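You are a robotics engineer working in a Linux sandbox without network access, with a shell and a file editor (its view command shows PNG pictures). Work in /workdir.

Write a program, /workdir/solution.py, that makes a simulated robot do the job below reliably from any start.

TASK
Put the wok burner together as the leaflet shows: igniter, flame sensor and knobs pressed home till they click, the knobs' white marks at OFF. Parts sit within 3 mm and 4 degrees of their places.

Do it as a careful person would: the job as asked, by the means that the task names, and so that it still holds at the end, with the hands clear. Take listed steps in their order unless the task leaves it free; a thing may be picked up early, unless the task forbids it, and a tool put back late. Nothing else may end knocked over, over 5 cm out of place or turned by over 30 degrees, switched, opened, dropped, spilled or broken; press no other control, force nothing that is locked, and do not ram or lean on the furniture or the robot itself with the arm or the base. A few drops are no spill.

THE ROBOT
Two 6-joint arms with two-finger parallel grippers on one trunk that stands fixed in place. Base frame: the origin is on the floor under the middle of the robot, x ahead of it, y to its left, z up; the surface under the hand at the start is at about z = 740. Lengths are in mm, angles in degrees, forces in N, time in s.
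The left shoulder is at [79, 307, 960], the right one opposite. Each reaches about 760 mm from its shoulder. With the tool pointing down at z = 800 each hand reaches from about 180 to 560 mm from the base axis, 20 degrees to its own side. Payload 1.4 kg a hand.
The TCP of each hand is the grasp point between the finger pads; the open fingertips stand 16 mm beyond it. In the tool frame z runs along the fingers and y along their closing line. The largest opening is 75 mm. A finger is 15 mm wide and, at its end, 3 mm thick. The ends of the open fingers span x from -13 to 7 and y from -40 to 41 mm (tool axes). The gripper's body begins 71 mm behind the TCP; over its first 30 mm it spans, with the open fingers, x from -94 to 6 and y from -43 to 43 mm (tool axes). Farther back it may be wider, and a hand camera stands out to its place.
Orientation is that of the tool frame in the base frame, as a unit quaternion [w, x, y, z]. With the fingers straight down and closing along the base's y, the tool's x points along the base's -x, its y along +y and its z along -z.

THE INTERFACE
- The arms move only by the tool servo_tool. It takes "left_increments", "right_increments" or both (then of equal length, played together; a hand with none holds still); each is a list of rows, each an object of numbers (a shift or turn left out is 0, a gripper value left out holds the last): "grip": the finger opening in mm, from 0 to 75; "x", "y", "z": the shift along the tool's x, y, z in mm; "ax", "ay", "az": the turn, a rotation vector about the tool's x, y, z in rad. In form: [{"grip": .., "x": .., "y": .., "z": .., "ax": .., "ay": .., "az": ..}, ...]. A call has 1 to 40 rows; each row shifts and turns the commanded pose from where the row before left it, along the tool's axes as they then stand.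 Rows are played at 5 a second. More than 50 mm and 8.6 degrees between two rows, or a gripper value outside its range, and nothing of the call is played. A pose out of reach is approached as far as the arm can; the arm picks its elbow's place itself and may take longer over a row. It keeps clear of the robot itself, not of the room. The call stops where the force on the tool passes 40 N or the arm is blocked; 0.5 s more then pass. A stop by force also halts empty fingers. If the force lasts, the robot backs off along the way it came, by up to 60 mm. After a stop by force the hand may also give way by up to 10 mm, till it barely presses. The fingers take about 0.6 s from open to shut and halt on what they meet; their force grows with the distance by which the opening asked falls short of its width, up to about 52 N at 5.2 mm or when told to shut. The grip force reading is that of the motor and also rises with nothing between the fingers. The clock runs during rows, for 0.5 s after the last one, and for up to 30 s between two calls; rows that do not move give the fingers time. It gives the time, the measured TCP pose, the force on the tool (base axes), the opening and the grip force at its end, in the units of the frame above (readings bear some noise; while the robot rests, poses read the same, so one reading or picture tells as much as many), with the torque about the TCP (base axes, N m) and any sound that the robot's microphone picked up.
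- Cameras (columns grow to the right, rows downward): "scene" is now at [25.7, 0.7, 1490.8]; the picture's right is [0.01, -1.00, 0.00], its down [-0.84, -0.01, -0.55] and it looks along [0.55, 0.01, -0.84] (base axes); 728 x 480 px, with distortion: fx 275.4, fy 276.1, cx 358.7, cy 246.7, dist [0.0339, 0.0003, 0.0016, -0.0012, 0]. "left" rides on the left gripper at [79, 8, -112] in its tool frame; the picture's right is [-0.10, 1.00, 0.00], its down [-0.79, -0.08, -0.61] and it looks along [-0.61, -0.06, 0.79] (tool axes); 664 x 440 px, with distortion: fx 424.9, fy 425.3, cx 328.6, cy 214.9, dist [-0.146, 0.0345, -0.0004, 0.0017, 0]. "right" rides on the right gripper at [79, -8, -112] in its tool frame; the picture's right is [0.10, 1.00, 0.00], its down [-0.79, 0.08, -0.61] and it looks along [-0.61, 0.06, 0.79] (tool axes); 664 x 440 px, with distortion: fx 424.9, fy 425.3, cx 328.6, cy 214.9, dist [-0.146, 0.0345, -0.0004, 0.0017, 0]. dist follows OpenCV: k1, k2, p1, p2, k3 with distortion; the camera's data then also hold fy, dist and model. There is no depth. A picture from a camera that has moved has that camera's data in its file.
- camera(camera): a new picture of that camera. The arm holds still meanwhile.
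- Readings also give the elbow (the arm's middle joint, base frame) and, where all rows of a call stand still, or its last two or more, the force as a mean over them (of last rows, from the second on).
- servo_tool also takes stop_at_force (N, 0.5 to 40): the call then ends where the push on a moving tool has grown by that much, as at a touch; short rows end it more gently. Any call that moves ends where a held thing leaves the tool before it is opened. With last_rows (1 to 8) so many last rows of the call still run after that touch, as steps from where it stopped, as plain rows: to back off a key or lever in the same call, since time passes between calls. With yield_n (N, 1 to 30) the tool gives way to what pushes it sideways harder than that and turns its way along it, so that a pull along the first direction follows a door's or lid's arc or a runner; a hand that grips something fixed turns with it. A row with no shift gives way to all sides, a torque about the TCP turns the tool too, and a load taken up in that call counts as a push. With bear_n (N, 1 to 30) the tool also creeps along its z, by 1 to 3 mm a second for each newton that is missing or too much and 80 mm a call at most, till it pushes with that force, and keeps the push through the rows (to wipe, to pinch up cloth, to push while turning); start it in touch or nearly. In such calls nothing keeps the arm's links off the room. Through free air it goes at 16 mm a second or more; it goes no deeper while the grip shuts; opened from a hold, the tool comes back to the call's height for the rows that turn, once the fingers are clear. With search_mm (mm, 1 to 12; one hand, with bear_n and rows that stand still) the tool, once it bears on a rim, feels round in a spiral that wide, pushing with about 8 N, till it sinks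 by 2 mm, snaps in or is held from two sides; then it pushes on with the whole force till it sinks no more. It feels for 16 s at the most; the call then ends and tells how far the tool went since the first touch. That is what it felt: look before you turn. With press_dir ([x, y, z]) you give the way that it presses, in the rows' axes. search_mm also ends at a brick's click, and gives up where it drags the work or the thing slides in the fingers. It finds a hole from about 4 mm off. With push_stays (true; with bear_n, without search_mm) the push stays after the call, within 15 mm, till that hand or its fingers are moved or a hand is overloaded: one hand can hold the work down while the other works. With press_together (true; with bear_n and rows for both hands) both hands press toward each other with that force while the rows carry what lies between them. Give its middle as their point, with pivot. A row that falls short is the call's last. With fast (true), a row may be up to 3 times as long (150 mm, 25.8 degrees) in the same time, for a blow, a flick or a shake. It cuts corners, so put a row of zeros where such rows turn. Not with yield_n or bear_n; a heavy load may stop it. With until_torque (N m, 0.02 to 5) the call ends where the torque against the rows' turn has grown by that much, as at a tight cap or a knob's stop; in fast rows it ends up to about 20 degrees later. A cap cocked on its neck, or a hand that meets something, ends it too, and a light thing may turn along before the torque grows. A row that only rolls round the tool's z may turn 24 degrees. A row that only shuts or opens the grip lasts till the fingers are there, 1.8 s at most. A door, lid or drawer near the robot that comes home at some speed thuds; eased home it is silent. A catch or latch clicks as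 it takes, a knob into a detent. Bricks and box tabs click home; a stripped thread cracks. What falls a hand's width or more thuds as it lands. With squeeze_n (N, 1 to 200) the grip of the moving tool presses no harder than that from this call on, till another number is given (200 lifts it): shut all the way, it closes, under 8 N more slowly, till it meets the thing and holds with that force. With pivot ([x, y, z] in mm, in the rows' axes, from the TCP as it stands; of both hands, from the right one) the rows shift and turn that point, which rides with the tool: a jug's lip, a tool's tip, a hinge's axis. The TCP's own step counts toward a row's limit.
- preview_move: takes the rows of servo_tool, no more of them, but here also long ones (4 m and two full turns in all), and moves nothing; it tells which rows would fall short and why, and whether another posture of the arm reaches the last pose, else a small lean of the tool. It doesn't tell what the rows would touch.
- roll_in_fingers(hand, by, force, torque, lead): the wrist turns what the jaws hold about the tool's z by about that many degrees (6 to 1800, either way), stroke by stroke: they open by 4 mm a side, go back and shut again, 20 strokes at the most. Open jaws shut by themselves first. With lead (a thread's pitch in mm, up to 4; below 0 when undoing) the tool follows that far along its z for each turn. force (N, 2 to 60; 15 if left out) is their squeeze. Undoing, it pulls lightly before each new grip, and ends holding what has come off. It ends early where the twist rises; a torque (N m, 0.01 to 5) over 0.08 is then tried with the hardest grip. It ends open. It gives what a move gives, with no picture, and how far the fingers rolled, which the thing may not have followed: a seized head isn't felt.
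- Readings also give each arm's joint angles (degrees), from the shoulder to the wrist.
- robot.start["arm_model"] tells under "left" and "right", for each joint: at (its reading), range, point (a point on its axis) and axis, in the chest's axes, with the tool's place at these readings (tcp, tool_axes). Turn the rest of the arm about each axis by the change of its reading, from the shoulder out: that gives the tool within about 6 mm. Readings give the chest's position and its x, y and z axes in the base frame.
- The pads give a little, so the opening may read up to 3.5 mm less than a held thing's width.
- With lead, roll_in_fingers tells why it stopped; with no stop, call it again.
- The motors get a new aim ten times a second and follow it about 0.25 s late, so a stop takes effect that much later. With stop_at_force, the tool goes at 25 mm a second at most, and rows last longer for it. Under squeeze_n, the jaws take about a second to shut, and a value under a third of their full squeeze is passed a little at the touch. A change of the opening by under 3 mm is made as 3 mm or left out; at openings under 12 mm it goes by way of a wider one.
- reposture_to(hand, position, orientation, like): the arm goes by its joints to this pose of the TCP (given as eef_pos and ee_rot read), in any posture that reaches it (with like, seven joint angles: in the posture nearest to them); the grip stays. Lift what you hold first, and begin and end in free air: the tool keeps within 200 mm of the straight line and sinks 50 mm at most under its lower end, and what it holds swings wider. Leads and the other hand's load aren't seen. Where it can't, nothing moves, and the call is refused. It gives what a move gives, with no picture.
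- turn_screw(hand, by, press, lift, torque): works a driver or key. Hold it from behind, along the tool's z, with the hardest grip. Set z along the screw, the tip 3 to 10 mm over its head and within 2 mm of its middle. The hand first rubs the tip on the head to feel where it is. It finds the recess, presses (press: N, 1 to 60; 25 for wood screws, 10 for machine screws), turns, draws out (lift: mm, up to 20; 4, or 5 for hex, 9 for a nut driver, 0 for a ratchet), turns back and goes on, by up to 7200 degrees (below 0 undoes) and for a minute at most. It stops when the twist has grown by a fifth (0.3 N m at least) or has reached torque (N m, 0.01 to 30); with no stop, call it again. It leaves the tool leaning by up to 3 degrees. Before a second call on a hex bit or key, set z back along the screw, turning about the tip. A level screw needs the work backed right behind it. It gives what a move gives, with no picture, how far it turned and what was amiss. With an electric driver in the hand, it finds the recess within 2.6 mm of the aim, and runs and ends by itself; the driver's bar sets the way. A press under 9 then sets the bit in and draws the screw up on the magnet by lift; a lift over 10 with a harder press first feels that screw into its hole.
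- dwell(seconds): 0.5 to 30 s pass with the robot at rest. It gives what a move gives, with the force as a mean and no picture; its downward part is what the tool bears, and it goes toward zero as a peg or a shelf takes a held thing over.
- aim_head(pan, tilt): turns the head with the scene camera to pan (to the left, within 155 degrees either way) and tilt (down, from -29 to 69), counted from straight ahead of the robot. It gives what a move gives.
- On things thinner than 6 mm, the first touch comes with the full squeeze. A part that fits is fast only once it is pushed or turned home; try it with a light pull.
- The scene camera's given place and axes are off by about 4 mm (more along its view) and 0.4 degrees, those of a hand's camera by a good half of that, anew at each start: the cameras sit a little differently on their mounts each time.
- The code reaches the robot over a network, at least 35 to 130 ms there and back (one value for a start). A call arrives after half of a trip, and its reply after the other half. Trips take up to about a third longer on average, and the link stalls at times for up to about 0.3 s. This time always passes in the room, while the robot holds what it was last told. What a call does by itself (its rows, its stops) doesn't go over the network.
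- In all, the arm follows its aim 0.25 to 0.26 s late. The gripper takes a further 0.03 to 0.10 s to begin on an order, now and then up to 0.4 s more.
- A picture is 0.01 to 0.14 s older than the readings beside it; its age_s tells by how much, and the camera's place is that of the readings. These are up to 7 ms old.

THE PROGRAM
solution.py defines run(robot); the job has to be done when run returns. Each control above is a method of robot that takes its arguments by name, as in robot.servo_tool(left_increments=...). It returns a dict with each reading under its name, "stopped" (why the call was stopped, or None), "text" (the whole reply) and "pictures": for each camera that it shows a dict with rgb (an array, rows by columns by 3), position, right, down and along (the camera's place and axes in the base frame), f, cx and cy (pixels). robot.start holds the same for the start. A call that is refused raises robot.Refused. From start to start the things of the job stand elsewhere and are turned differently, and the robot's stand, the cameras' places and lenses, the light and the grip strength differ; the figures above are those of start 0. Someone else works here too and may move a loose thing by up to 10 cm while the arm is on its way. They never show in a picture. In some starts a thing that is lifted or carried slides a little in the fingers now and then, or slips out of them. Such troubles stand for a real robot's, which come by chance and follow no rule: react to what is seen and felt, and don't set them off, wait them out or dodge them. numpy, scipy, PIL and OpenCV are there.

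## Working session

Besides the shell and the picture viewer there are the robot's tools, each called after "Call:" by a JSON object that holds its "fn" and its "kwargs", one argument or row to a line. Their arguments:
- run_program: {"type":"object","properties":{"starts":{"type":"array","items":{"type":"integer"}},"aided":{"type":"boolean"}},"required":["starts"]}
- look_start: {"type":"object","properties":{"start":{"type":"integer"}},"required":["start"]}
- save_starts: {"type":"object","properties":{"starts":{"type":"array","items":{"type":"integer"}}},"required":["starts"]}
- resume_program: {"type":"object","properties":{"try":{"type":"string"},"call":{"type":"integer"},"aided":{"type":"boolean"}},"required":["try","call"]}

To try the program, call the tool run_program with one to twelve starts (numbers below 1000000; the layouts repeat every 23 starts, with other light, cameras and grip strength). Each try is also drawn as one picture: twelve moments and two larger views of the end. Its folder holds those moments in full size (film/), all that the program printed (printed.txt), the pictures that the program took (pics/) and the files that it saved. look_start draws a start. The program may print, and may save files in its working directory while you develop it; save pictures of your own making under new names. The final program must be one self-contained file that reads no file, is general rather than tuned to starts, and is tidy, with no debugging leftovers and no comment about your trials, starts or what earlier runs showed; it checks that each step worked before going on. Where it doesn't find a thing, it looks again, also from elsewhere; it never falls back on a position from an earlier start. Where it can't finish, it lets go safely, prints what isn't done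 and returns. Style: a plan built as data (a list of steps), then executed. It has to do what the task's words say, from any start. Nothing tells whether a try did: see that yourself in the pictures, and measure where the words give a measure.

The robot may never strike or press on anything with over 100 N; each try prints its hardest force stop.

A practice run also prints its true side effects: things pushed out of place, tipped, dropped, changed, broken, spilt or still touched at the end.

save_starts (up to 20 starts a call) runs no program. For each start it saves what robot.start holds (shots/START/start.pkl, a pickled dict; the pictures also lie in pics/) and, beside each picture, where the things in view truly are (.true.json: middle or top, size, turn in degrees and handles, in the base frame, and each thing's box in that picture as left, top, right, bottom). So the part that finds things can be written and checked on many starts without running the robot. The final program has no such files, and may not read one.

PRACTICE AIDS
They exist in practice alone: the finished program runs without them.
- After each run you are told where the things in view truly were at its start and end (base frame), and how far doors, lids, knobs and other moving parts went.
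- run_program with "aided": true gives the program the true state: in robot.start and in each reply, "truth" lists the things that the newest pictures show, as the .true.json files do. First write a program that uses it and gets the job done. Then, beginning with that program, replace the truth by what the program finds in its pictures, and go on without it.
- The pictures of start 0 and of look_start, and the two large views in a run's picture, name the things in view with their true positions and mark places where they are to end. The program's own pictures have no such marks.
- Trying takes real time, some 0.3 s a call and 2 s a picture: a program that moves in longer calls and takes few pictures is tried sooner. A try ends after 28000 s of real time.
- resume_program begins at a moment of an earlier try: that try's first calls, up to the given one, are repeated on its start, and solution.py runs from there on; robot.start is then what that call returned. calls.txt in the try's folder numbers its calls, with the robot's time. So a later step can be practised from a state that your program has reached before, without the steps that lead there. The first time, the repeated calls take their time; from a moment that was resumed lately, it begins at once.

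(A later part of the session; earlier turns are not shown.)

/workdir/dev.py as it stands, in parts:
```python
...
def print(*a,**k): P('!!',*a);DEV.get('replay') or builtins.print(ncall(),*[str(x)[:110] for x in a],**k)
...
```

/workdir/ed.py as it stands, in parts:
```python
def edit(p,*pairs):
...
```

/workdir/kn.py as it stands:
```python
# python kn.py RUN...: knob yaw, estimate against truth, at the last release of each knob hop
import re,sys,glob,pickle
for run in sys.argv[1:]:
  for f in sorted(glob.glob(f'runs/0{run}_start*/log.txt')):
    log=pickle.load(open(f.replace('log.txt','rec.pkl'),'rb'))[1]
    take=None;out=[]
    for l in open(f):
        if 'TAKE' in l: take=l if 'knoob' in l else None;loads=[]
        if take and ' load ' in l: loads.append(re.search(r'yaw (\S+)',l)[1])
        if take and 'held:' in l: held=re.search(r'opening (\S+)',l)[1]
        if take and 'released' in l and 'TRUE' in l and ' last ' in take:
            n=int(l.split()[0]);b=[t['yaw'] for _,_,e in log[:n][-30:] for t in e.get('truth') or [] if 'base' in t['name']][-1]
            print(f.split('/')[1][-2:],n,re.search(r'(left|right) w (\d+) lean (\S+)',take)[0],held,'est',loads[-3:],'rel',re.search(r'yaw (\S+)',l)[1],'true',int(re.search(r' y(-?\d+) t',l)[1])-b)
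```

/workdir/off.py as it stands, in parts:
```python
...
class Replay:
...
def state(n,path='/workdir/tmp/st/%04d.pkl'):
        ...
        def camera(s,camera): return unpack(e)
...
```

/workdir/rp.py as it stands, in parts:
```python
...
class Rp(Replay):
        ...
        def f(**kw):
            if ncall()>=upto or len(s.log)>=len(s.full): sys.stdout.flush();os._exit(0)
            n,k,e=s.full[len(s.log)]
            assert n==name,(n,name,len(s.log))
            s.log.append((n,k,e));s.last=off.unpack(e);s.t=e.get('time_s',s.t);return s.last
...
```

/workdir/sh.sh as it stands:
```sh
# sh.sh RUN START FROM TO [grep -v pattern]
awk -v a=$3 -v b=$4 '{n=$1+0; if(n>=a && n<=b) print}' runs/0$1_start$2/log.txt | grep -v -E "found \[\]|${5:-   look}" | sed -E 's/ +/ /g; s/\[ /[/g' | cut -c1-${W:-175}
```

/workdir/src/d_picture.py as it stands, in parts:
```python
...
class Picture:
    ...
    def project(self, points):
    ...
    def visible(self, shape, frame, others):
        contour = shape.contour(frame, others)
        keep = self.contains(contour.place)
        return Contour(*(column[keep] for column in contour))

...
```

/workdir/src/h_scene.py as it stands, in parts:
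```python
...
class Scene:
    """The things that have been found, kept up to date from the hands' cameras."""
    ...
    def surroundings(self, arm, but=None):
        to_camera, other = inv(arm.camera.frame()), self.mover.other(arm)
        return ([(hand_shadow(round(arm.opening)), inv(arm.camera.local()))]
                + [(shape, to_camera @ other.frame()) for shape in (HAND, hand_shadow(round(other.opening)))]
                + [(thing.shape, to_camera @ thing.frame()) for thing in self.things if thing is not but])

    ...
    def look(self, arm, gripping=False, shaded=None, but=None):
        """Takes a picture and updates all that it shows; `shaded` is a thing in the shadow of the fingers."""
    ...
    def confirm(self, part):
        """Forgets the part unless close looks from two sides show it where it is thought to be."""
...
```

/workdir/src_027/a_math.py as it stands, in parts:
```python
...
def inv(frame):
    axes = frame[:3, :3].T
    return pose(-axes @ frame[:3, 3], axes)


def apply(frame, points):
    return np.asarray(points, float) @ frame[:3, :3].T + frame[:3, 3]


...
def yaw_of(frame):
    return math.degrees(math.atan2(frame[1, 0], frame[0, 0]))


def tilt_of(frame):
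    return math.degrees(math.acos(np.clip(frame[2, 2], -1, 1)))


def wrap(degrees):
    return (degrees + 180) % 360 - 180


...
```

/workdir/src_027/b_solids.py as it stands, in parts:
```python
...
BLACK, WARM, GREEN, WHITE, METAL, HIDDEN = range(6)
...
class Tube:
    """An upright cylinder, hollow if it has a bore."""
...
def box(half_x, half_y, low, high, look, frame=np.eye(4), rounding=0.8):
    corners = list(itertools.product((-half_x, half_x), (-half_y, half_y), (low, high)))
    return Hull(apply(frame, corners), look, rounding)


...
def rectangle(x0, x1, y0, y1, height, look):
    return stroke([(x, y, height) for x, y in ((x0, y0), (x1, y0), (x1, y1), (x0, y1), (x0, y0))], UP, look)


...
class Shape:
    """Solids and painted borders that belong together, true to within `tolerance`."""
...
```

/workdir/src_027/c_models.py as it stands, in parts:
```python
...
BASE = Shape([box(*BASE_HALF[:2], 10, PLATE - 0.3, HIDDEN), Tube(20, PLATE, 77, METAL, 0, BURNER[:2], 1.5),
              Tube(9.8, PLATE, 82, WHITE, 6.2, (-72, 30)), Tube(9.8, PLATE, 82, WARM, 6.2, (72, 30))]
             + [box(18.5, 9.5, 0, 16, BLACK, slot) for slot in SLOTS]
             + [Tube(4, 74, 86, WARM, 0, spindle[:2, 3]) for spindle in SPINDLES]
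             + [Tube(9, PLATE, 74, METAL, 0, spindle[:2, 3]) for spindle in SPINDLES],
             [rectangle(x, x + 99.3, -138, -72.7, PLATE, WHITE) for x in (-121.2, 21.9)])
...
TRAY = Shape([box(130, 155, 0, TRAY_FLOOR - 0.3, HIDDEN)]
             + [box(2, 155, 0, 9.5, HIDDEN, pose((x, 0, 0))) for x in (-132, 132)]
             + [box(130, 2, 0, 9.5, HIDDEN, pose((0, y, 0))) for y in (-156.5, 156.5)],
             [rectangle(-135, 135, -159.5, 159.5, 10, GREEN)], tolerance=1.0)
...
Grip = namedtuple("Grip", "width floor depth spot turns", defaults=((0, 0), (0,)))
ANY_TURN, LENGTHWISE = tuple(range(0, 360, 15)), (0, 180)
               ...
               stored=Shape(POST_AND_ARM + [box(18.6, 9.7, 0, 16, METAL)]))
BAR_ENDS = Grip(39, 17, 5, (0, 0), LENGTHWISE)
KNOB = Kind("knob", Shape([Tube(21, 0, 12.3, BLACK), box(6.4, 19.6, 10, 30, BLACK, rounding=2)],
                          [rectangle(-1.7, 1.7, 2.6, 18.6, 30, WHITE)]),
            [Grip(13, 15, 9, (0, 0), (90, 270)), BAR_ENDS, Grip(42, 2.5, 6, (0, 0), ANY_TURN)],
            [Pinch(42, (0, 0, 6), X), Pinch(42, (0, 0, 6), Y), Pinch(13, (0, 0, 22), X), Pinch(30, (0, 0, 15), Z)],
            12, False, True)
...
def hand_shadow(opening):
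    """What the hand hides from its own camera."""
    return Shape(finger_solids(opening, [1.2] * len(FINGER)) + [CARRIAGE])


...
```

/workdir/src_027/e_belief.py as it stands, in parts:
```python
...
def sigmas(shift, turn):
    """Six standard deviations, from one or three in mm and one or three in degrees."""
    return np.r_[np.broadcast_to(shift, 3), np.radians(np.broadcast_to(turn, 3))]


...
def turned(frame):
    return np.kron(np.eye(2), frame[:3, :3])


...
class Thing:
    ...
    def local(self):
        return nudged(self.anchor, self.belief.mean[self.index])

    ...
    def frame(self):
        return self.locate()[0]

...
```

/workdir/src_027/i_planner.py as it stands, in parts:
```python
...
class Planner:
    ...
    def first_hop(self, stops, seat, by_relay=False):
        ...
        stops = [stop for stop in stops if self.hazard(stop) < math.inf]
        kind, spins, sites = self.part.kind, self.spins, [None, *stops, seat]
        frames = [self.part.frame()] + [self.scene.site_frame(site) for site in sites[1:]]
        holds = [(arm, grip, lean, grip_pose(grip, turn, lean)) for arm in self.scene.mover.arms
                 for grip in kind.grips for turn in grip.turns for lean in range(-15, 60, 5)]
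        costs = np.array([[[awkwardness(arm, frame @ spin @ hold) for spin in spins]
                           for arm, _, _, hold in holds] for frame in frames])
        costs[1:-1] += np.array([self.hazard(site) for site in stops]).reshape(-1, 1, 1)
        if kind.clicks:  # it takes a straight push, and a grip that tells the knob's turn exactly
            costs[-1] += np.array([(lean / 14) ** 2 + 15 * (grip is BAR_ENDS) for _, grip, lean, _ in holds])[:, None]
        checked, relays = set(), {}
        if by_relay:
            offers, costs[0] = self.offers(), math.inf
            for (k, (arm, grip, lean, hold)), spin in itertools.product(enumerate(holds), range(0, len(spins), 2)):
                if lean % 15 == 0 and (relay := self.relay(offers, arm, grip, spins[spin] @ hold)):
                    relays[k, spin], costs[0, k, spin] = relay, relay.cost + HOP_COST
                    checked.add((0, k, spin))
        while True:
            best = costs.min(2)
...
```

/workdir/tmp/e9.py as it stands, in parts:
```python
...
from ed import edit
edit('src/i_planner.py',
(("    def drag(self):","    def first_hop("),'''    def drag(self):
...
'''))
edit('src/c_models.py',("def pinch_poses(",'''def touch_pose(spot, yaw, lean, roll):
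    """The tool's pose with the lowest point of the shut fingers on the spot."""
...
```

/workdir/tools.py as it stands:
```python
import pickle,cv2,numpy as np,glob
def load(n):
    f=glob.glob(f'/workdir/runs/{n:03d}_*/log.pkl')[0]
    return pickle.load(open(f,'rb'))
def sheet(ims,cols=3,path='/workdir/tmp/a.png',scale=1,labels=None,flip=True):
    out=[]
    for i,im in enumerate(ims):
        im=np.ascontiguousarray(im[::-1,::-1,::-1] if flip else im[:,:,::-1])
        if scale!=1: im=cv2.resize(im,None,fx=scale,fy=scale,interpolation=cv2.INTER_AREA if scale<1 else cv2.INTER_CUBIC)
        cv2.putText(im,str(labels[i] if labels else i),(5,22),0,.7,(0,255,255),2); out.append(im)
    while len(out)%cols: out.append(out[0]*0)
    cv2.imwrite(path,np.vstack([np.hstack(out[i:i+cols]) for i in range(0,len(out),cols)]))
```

```bash
cd /workdir && for a in "27 75 505 535" "27 77 500 525" "27 82 462 487"; do W=150 bash sh.sh $a "steer|   look" | sed -E 's/ lag \[[^]]*\]//'; echo; done; python - <<'E'
import pickle
log=pickle.load(open('/workdir/runs/027_start75/rec.pkl','rb'))[1]
print([t for t in log[533][2]['truth'] if 'knob' in t['name'] or 'base' in t['name']])
E
```

```text
514 893 held: opening 40.8 vs plan [-0.8 -0.7 0.7] tilt 0.4 yaw 2.1
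518 905 load [2.1 0.4 19.8] open 40.8 off [-1.1 2.7 57.2] tilt 0.6 yaw 0.3
520 908 load [1.9 0.3 20. ] open 40.8 off [1.2 -1.3 22.1] tilt 0.6 yaw 0.8
524 912 sink None
525 915 sink r F [0.3 0.4 1.2] off [-0.5 -0.2 4.2] tilt 0.2 yaw 0.2 TRUE [313 165 833] y-93 t1
526 915 load [1.8 0.3 20.1] open 40.8 off [-0.3 0. 4.1] tilt 0.3 yaw 0.5
527 917 press r F [-1.4 -1.1 8.8] off [0.3 0.1 -0.1] tilt 0.4 yaw 0.4 TRUE [313 165 830] y-93 t1
528 919 HEARD snap
528 919 press r F [0.4 0.8 14.7] off [1. -1.1 -2. ] tilt 0.4 yaw 0.3 TRUE [313 165 829] y-93 t0
529 922 put -> None [-1. -1.3 0.6] tilt 0.5 yaw 0.3
534 927 released [-0.3 -0.1 -0.2] tilt 0.4 yaw -1.3 TRUE [313 165 829] y-93 t0
534 927 TAKE knoob [716. -113. 740.] right w 42 lean 50 stop [108. 30. 70.] cost 28

501 915 load [2.1 0.3 18. ] open 40.9 off [4.8 -0.9 55.3] tilt 1.5 yaw 1.1
506 922 load [2.2 0.3 18.1] open 40.9 off [-0.1 -0.5 20. ] tilt 0.7 yaw 0.2
514 929 sink None
515 932 sink r F [1.9 4.4 1.9] off [-0.8 -0.4 2. ] tilt 0.4 yaw -0.2 TRUE [275 151 831] y-91 t2
516 932 load [2.3 0.2 18.1] open 40.9 off [-0. 0.2 1.6] tilt 0.0 yaw -0.0
517 934 press r F [0.8 0.9 8.1] off [1.4 0.7 -0.7] tilt 0.6 yaw 0.0 TRUE [275 150 830] y-91 t3
518 936 HEARD snap
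518 936 press r F [-0.1 -1.3 13. ] off [1.6 0.4 -2.6] tilt 0.6 yaw 0.1 TRUE [275 151 829] y-91 t0
519 938 put -> None [0.3 0.3 0.2] tilt 1.2 yaw 0.2
524 944 released [0.1 0. 0.2] tilt 0.3 yaw -1.6 TRUE [275 151 829] y-91 t0
524 944 TAKE knoob [634. -192. 740.] right w 42 lean 30 last [55. -110. 74.] cost 16

464 786 held: opening 43.5 vs plan [-0.9 1.3 -0.7] tilt 0.2 yaw -0.0
468 802 load [4.3 -0.6 26.1] open 39.7 off [-0.1 -0.7 65.7] tilt 1.3 yaw 0.1
470 805 load [4.5 -0.5 26.2] open 39.7 off [0.1 0.8 21.6] tilt 0.9 yaw 0.6
476 811 sink None
477 813 sink r F [-1.9 -1. 0.1] off [-0.4 -0.3 1.7] tilt 0.7 yaw 0.2 TRUE [281 -57 831] y-91 t3
478 813 load [4.5 -0.4 26.3] open 39.7 off [-0. -0. 1.5] tilt 0.7 yaw 0.4
479 815 press r F [0. -0.3 8.3] off [0.6 0.2 -0.7] tilt 0.1 yaw -0.3 TRUE [281 -57 830] y-92 t3
480 816 HEARD snap
480 816 press r F [1.2 0.3 14.6] off [0.9 0.2 -1.2] tilt 0.5 yaw -0.3 TRUE [281 -57 829] y-92 t2
481 818 put -> None [-0.8 -0.7 0. ] tilt 0.6 yaw -0.5
486 822 released [-0. -0. -0.2] tilt 0.2 yaw -1.3 TRUE [281 -57 829] y-92 t0

[{'name': 'wok burner base', 'centre': [422.0, 109.0, 783.0], 'size': [260.0, 290.0, 86.0], 'yaw': -90.0, 'tilt': 0, 'foot_top_z': [740.0, 826.0]}, {'name': 'gas knob', 'centre': [708.0, -119.0, 755.0], 'size': [42.0, 42.0, 30.0], 'yaw': 165.0, 'tilt': 0, 'foot_top_z': [740.0, 770.0]}, {'name': 'gas knob', 'centre': [313.0, 165.0, 829.0], 'size': [42.0, 42.0, 30.0], 'yaw': -93.0, 'tilt': 0, 'foot_top_z': [814.0, 844.0]}]
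```

```bash
cd /workdir && python rp.py 27 75 500 535 > tmp/o.txt; ls tmp/ov | tr '\n' ' '; python - <<'E'
import cv2,glob,numpy as np
from tools import sheet
fs=sorted(glob.glob('tmp/ov/*.png'))[-7:]
fs=fs[:3]+fs[4:]
ims=[cv2.resize(cv2.imread(f)[400:760,484:844,::-1],None,fx=1.4,fy=1.4,interpolation=cv2.INTER_CUBIC) for f in fs]
sheet(ims,3,flip=False,scale=1,labels=[f[-8:-4] for f in fs])
E
```

```text
0503.png 0506.png 0508.png 0514.png 0518.png 0520.png 0526.png 0534.png 
```

View /workdir/tmp/a.png

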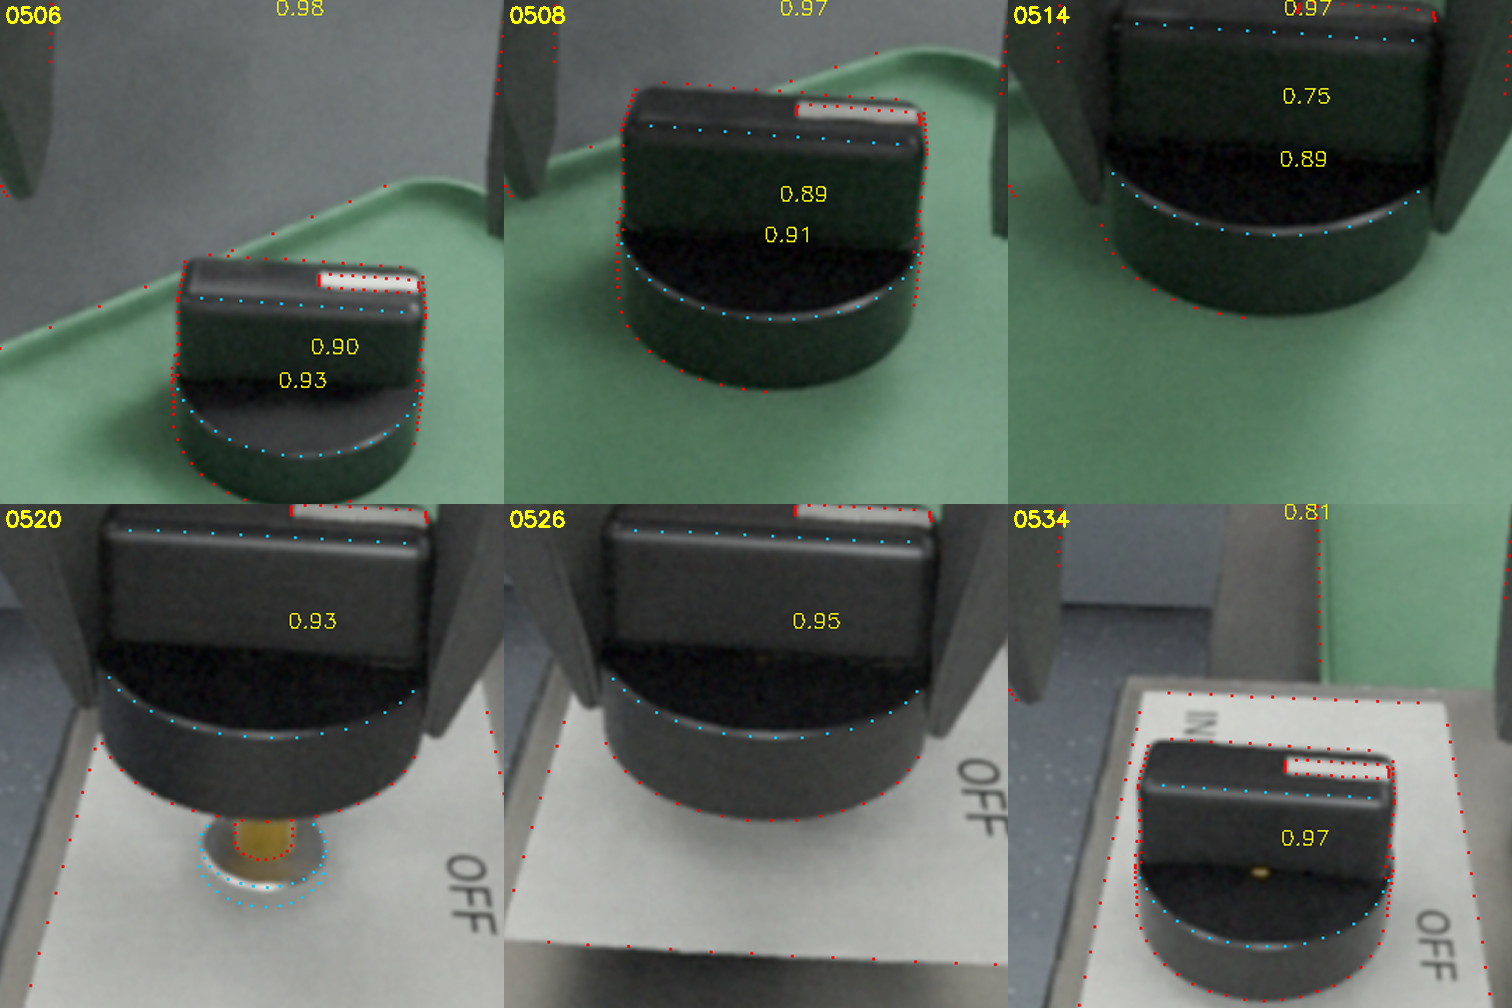

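```bash
cd /workdir && cat > t15.py <<'E'
from off import *
import re,pickle
D=[]
if not os.path.exists('tmp/kn.pkl'):
  for f in sorted(glob.glob('tmp/ds/rel_*.pkl')+glob.glob('tmp/ds/knob_*.pkl')):
    tag=f.split('/')[-1].split('_')[0];st,n=map(int,re.findall(r'_(\d+)',f)[-2:])
    if n<400: continue
    sc,arm,gr=state(n,f'/workdir/tmp/ds/{tag}_{st}_%04d.pkl');e=sc.robot.camera(0)
    ks=[t for t in sc.things if t.kind is KNOB and np.linalg.norm(t.frame()[:3,3]-arm.frame()[:3,3])<130 and t.frame()[2,3]>800]
    if not ks: continue
    k=min(ks,key=lambda t:np.linalg.norm(t.frame()[:3,3]-arm.frame()[:3,3]))
    pic=sc.look(arm);T=e['truth'];b=[t for t in T if 'base' in t['name']];kk=[t for t in T if 'knob' in t['name']]
    if not b or not kk: continue
    sh=np.array(b[0]['centre'],float)-sc.base.frame()[:3,3];t=min(kk,key=lambda t:np.linalg.norm((t['centre']-k.frame()[:3,3]-sh)[:2]))
    cam=inv(arm.camera.frame());oth=[(s,f) for s,f in sc.surroundings(arm,k) if np.linalg.norm(f[:3,3])<260 and s is not BASE and len(s.solids)>3 and s is not TRAY]
    D.append((tag,st,n,e['pictures'][arm.side],cam@k.frame(),cam@sc.base.frame(),wrap(t['yaw']-b[0]['yaw']),round(arm.opening),inv(arm.camera.local())))
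  pickle.dump(D,open('tmp/kn.pkl','wb'))
D=pickle.load(open('tmp/kn.pkl','rb'));print(len(D))
pics=[Picture(d[3]) for d in D]
def test(name,shape):
    R=[]
    for (tag,st,n,_,f,b,true,op,hand),pic in zip(D,pics):
        tn=turned(b);cov=tn@np.diag(sigmas(0.7,(0.3,0.3,3))**2)@tn.T
        fit=pic.fit(shape,f,cov,[(hand_shadow(op),hand)],f,3)
        eye=inv(fit.frame)[:3,3];a=math.atan2(eye[0],eye[1])
        R.append((wrap(yaw_of(inv(b)@fit.frame)-true),math.sin(a),math.cos(a),tag=='rel',fit.score))
    R=np.array(R);R=R[(abs(R[:,0])<8)&(R[:,4]>.5)];out=name
    for r in (0,1):
        Q=R[R[:,3]==r];A=np.c_[np.ones(len(Q)),Q[:,1:3],Q[:,1]*Q[:,2]];c=np.linalg.lstsq(A,Q[:,0],rcond=None)[0]
        out+=' | n%d rms %.2f across %.2f along %.2f max %.1f coef %s res %.2f'%(len(Q),np.sqrt((Q[:,0]**2).mean()),np.sqrt((Q[abs(Q[:,1])>.7,0]**2).mean()),np.sqrt((Q[abs(Q[:,1])<=.7,0]**2).mean()),abs(Q[:,0]).max(),c.round(1),(Q[:,0]-A@c).std())
    print(out,flush=True)
def knob(z=30,w=1.7,r=2,hx=6.4,top=30,mark=True,y=(2.6,18.6)): return Shape([Tube(21, 0, 12.3, BLACK), box(hx, 19.6, 10, top, BLACK, rounding=r)],[rectangle(-w, w, *y, z, WHITE)]*mark)
if __name__=='__main__':
  for z in (29.4,29.7,30,30.3,30.6): test('z%.1f'%z,knob(z))
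  test('nomark',knob(mark=False))
E
python t15.py
```

```text
153
z29.4 | n71 rms 2.20 across 3.17 along 1.11 max 5.0 coef [ 0.7  1.9  0.4 -1.1] res 1.49 | n67 rms 2.58 across 3.05 along 1.28 max 5.7 coef [ 1.1 -0.7  0.5  2.2] res 2.06
z29.7 | n74 rms 2.04 across 2.90 along 1.12 max 4.9 coef [0.4 2.3 0.1 0.1] res 1.15 | n68 rms 2.80 across 3.37 along 1.20 max 6.4 coef [ 0.8 -1.1  0.5  2.6] res 2.30
z30.0 | n75 rms 1.75 across 2.50 along 0.97 max 4.9 coef [ 0.2  1.9 -0.   0.6] res 1.11 | n68 rms 3.07 across 3.73 along 1.11 max 6.9 coef [ 0.9 -1.3  0.5  1.6] res 2.64
z30.3 | n75 rms 1.39 across 1.88 along 0.89 max 4.9 coef [0.2 1.  0.  0.7] res 1.13 | n68 rms 2.27 across 2.70 along 1.10 max 7.7 coef [ 1.3 -0.9  0.4  0. ] res 1.77
z30.6 | n77 rms 1.25 across 1.65 along 0.87 max 4.9 coef [0.2 0.3 0.  0.9] res 1.16 | n68 rms 2.29 across 2.72 along 1.12 max 5.6 coef [ 1.2 -1.5  0.5  0.6] res 1.55
nomark | n71 rms 1.47 across 1.87 along 1.13 max 4.9 coef [0.4 0.8 0.1 0.6] res 1.21 | n68 rms 2.78 across 3.32 along 1.28 max 7.6 coef [ 1.  -1.4  0.4  1.9] res 2.17
```

```bash
cd /workdir && cat > t16.py <<'E'
from t15 import *
def noinner(s):
    return s
for kw in [dict(z=30.6,r=1),dict(z=30.6,r=3),dict(z=30.6,top=29.6),dict(z=30.6,top=30.4),dict(z=30.9),dict(z=30.6,w=1.5),dict(z=30.6,w=1.9),dict(z=30.6,hx=6),dict(z=30.6,hx=6.8)]: test(str(list(kw.items())[-1]),knob(**kw))
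R=[]
shape=knob(30.6);ims=[]
for (tag,st,n,_,f,b,true,op,hand),pic in zip(D,pics):
    if tag!='rel': continue
    tn=turned(b);cov=tn@np.diag(sigmas(0.7,(0.3,0.3,3))**2)@tn.T
    fit=pic.fit(shape,f,cov,[(hand_shadow(op),hand)],f,3);e=wrap(yaw_of(inv(b)@fit.frame)-true)
    if abs(e)>3.5 and len(ims)<8:
        s=4;im=cv2.resize((255*(pic.rgb/255.)**.6).astype(np.uint8),None,fx=s,fy=s,interpolation=cv2.INTER_CUBIC);c=pic.visible(shape,fit.frame,[(hand_shadow(op),hand)])
        for p,o in zip(pic.project(c.place),c.is_outline):
            u,v=((p+.5)*s-.5).round().astype(int); im[v:v+2,u:u+2]=(255,0,0) if o else (0,200,255)
        u,v=(pic.project(apply(f,shape.middle))*s).astype(int);C=190;ims.append(np.pad(im,((C,C),(C,C),(0,0)))[v:v+2*C,u:u+2*C][::-1,::-1].copy());R.append('%d %d %.1f t%.0f'%(st,n,e,tilt_of(inv(b)@f)))
sheet(ims,4,flip=False,scale=1,labels=R)
E
python t16.py | cut -c1-200
```

```text
153
('r', 1) | n77 rms 1.30 across 1.81 along 0.77 max 4.8 coef [0.1 0.7 0.1 0.3] res 1.16 | n68 rms 1.98 across 2.38 along 0.98 max 4.8 coef [ 1.2 -1.1  0.3 -1.5] res 1.56
('r', 3) | n76 rms 1.56 across 1.96 along 1.22 max 5.0 coef [ 0.1 -0.4 -0.   2.3] res 1.40 | n68 rms 3.02 across 3.58 along 1.34 max 7.4 coef [ 1.1 -2.2  0.7  2.8] res 1.71
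('top', 29.6) | n76 rms 1.29 across 1.73 along 0.87 max 4.6 coef [ 0.2 -0.6 -0.   1.3] res 1.16 | n68 rms 2.46 across 2.95 along 1.10 max 6.1 coef [ 1.  -2.   0.6  1.3] res 1.46
('top', 30.4) | n76 rms 1.43 across 1.94 along 0.90 max 4.9 coef [ 0.1  1.1 -0.1  1. ] res 1.17 | n68 rms 2.17 across 2.58 along 1.07 max 7.1 coef [ 1.1 -1.   0.3  0.7] res 1.67
('z', 30.9) | n76 rms 1.32 across 1.76 along 0.91 max 4.9 coef [ 0.1  0.1 -0.1  2.2] res 1.15 | n68 rms 2.68 across 3.23 along 1.13 max 6.7 coef [ 0.9 -2.1  0.5  1.9] res 1.62
('w', 1.5) | n78 rms 1.23 across 1.62 along 0.86 max 4.9 coef [ 0.2  0.4 -0.   1. ] res 1.11 | n68 rms 2.29 across 2.72 along 1.13 max 5.6 coef [ 1.1 -1.4  0.4  0.9] res 1.61
('w', 1.9) | n76 rms 1.27 across 1.67 along 0.85 max 4.9 coef [0.2 0.3 0.  0.9] res 1.18 | n68 rms 2.27 across 2.70 along 1.13 max 5.5 coef [ 1.2 -1.5  0.5  0.5] res 1.54
('hx', 6) | n76 rms 1.59 across 1.75 along 1.45 max 4.7 coef [ 0.5 -0.2  0.1  1.8] res 1.37 | n68 rms 2.76 across 3.29 along 1.35 max 6.2 coef [ 0.9 -1.9  0.6  3.1] res 1.61
('hx', 6.8) | n78 rms 1.26 across 1.70 along 0.86 max 5.4 coef [-0.1  0.6  0.1  0.7] res 1.18 | n68 rms 1.95 across 2.35 along 0.94 max 5.4 coef [ 1.2 -1.1  0.4 -1.2] res 1.51
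```

View /workdir/tmp/a.png

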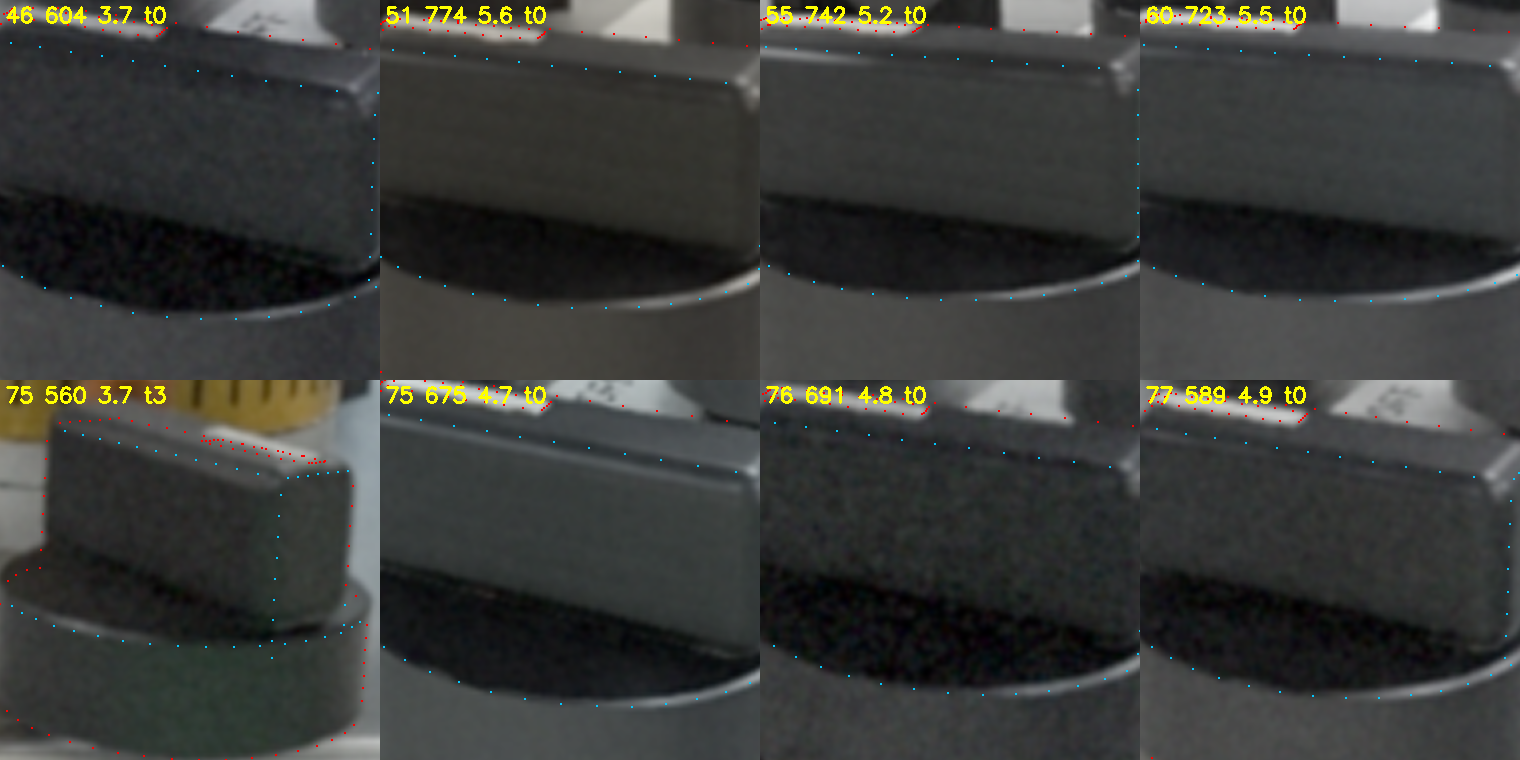

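```bash
cd /workdir && cat > tmp/e.py <<'E'
from ed import edit
edit('src/c_models.py',
('box(6.4, 19.6, 10, 30, BLACK, rounding=2)','box(6.5, 19.6, 10, 30, BLACK, rounding=1.6)'),
('rectangle(-1.7, 1.7, 2.6, 18.6, 30, WHITE)','rectangle(-1.6, 1.6, 2.6, 18.6, 30.6, WHITE)'),
('BAR_ENDS = Grip(39, 17, 5, (0, 0), LENGTHWISE)\n',''),
('BAR_ENDS, Grip(42','Grip(39, 17, 5, (0, 0), LENGTHWISE), Grip(42'))
edit('src/i_planner.py',
(("        if kind.clicks:  #","        checked, relays"),'''        if kind.clicks:  # it takes a straight push, and a knob's turn is best seen along its bar
            costs[-1] += np.array([[(lean / 14) ** 2 + 15 * (kind is KNOB) * hold[Y, Y] ** 2] for _, _, lean, hold in holds])
'''))
E
python tmp/e.py; bash mk.sh; python - <<'E'
from t15 import *
test('new',KNOB.shape)
E
```

```text
153
new | n76 rms 1.23 across 1.67 along 0.79 max 4.9 coef [0.1 0.5 0.1 0.6] res 1.13 | n68 rms 2.06 across 2.45 along 1.12 max 5.1 coef [ 1.2 -1.2  0.4 -0.8] res 1.55
```

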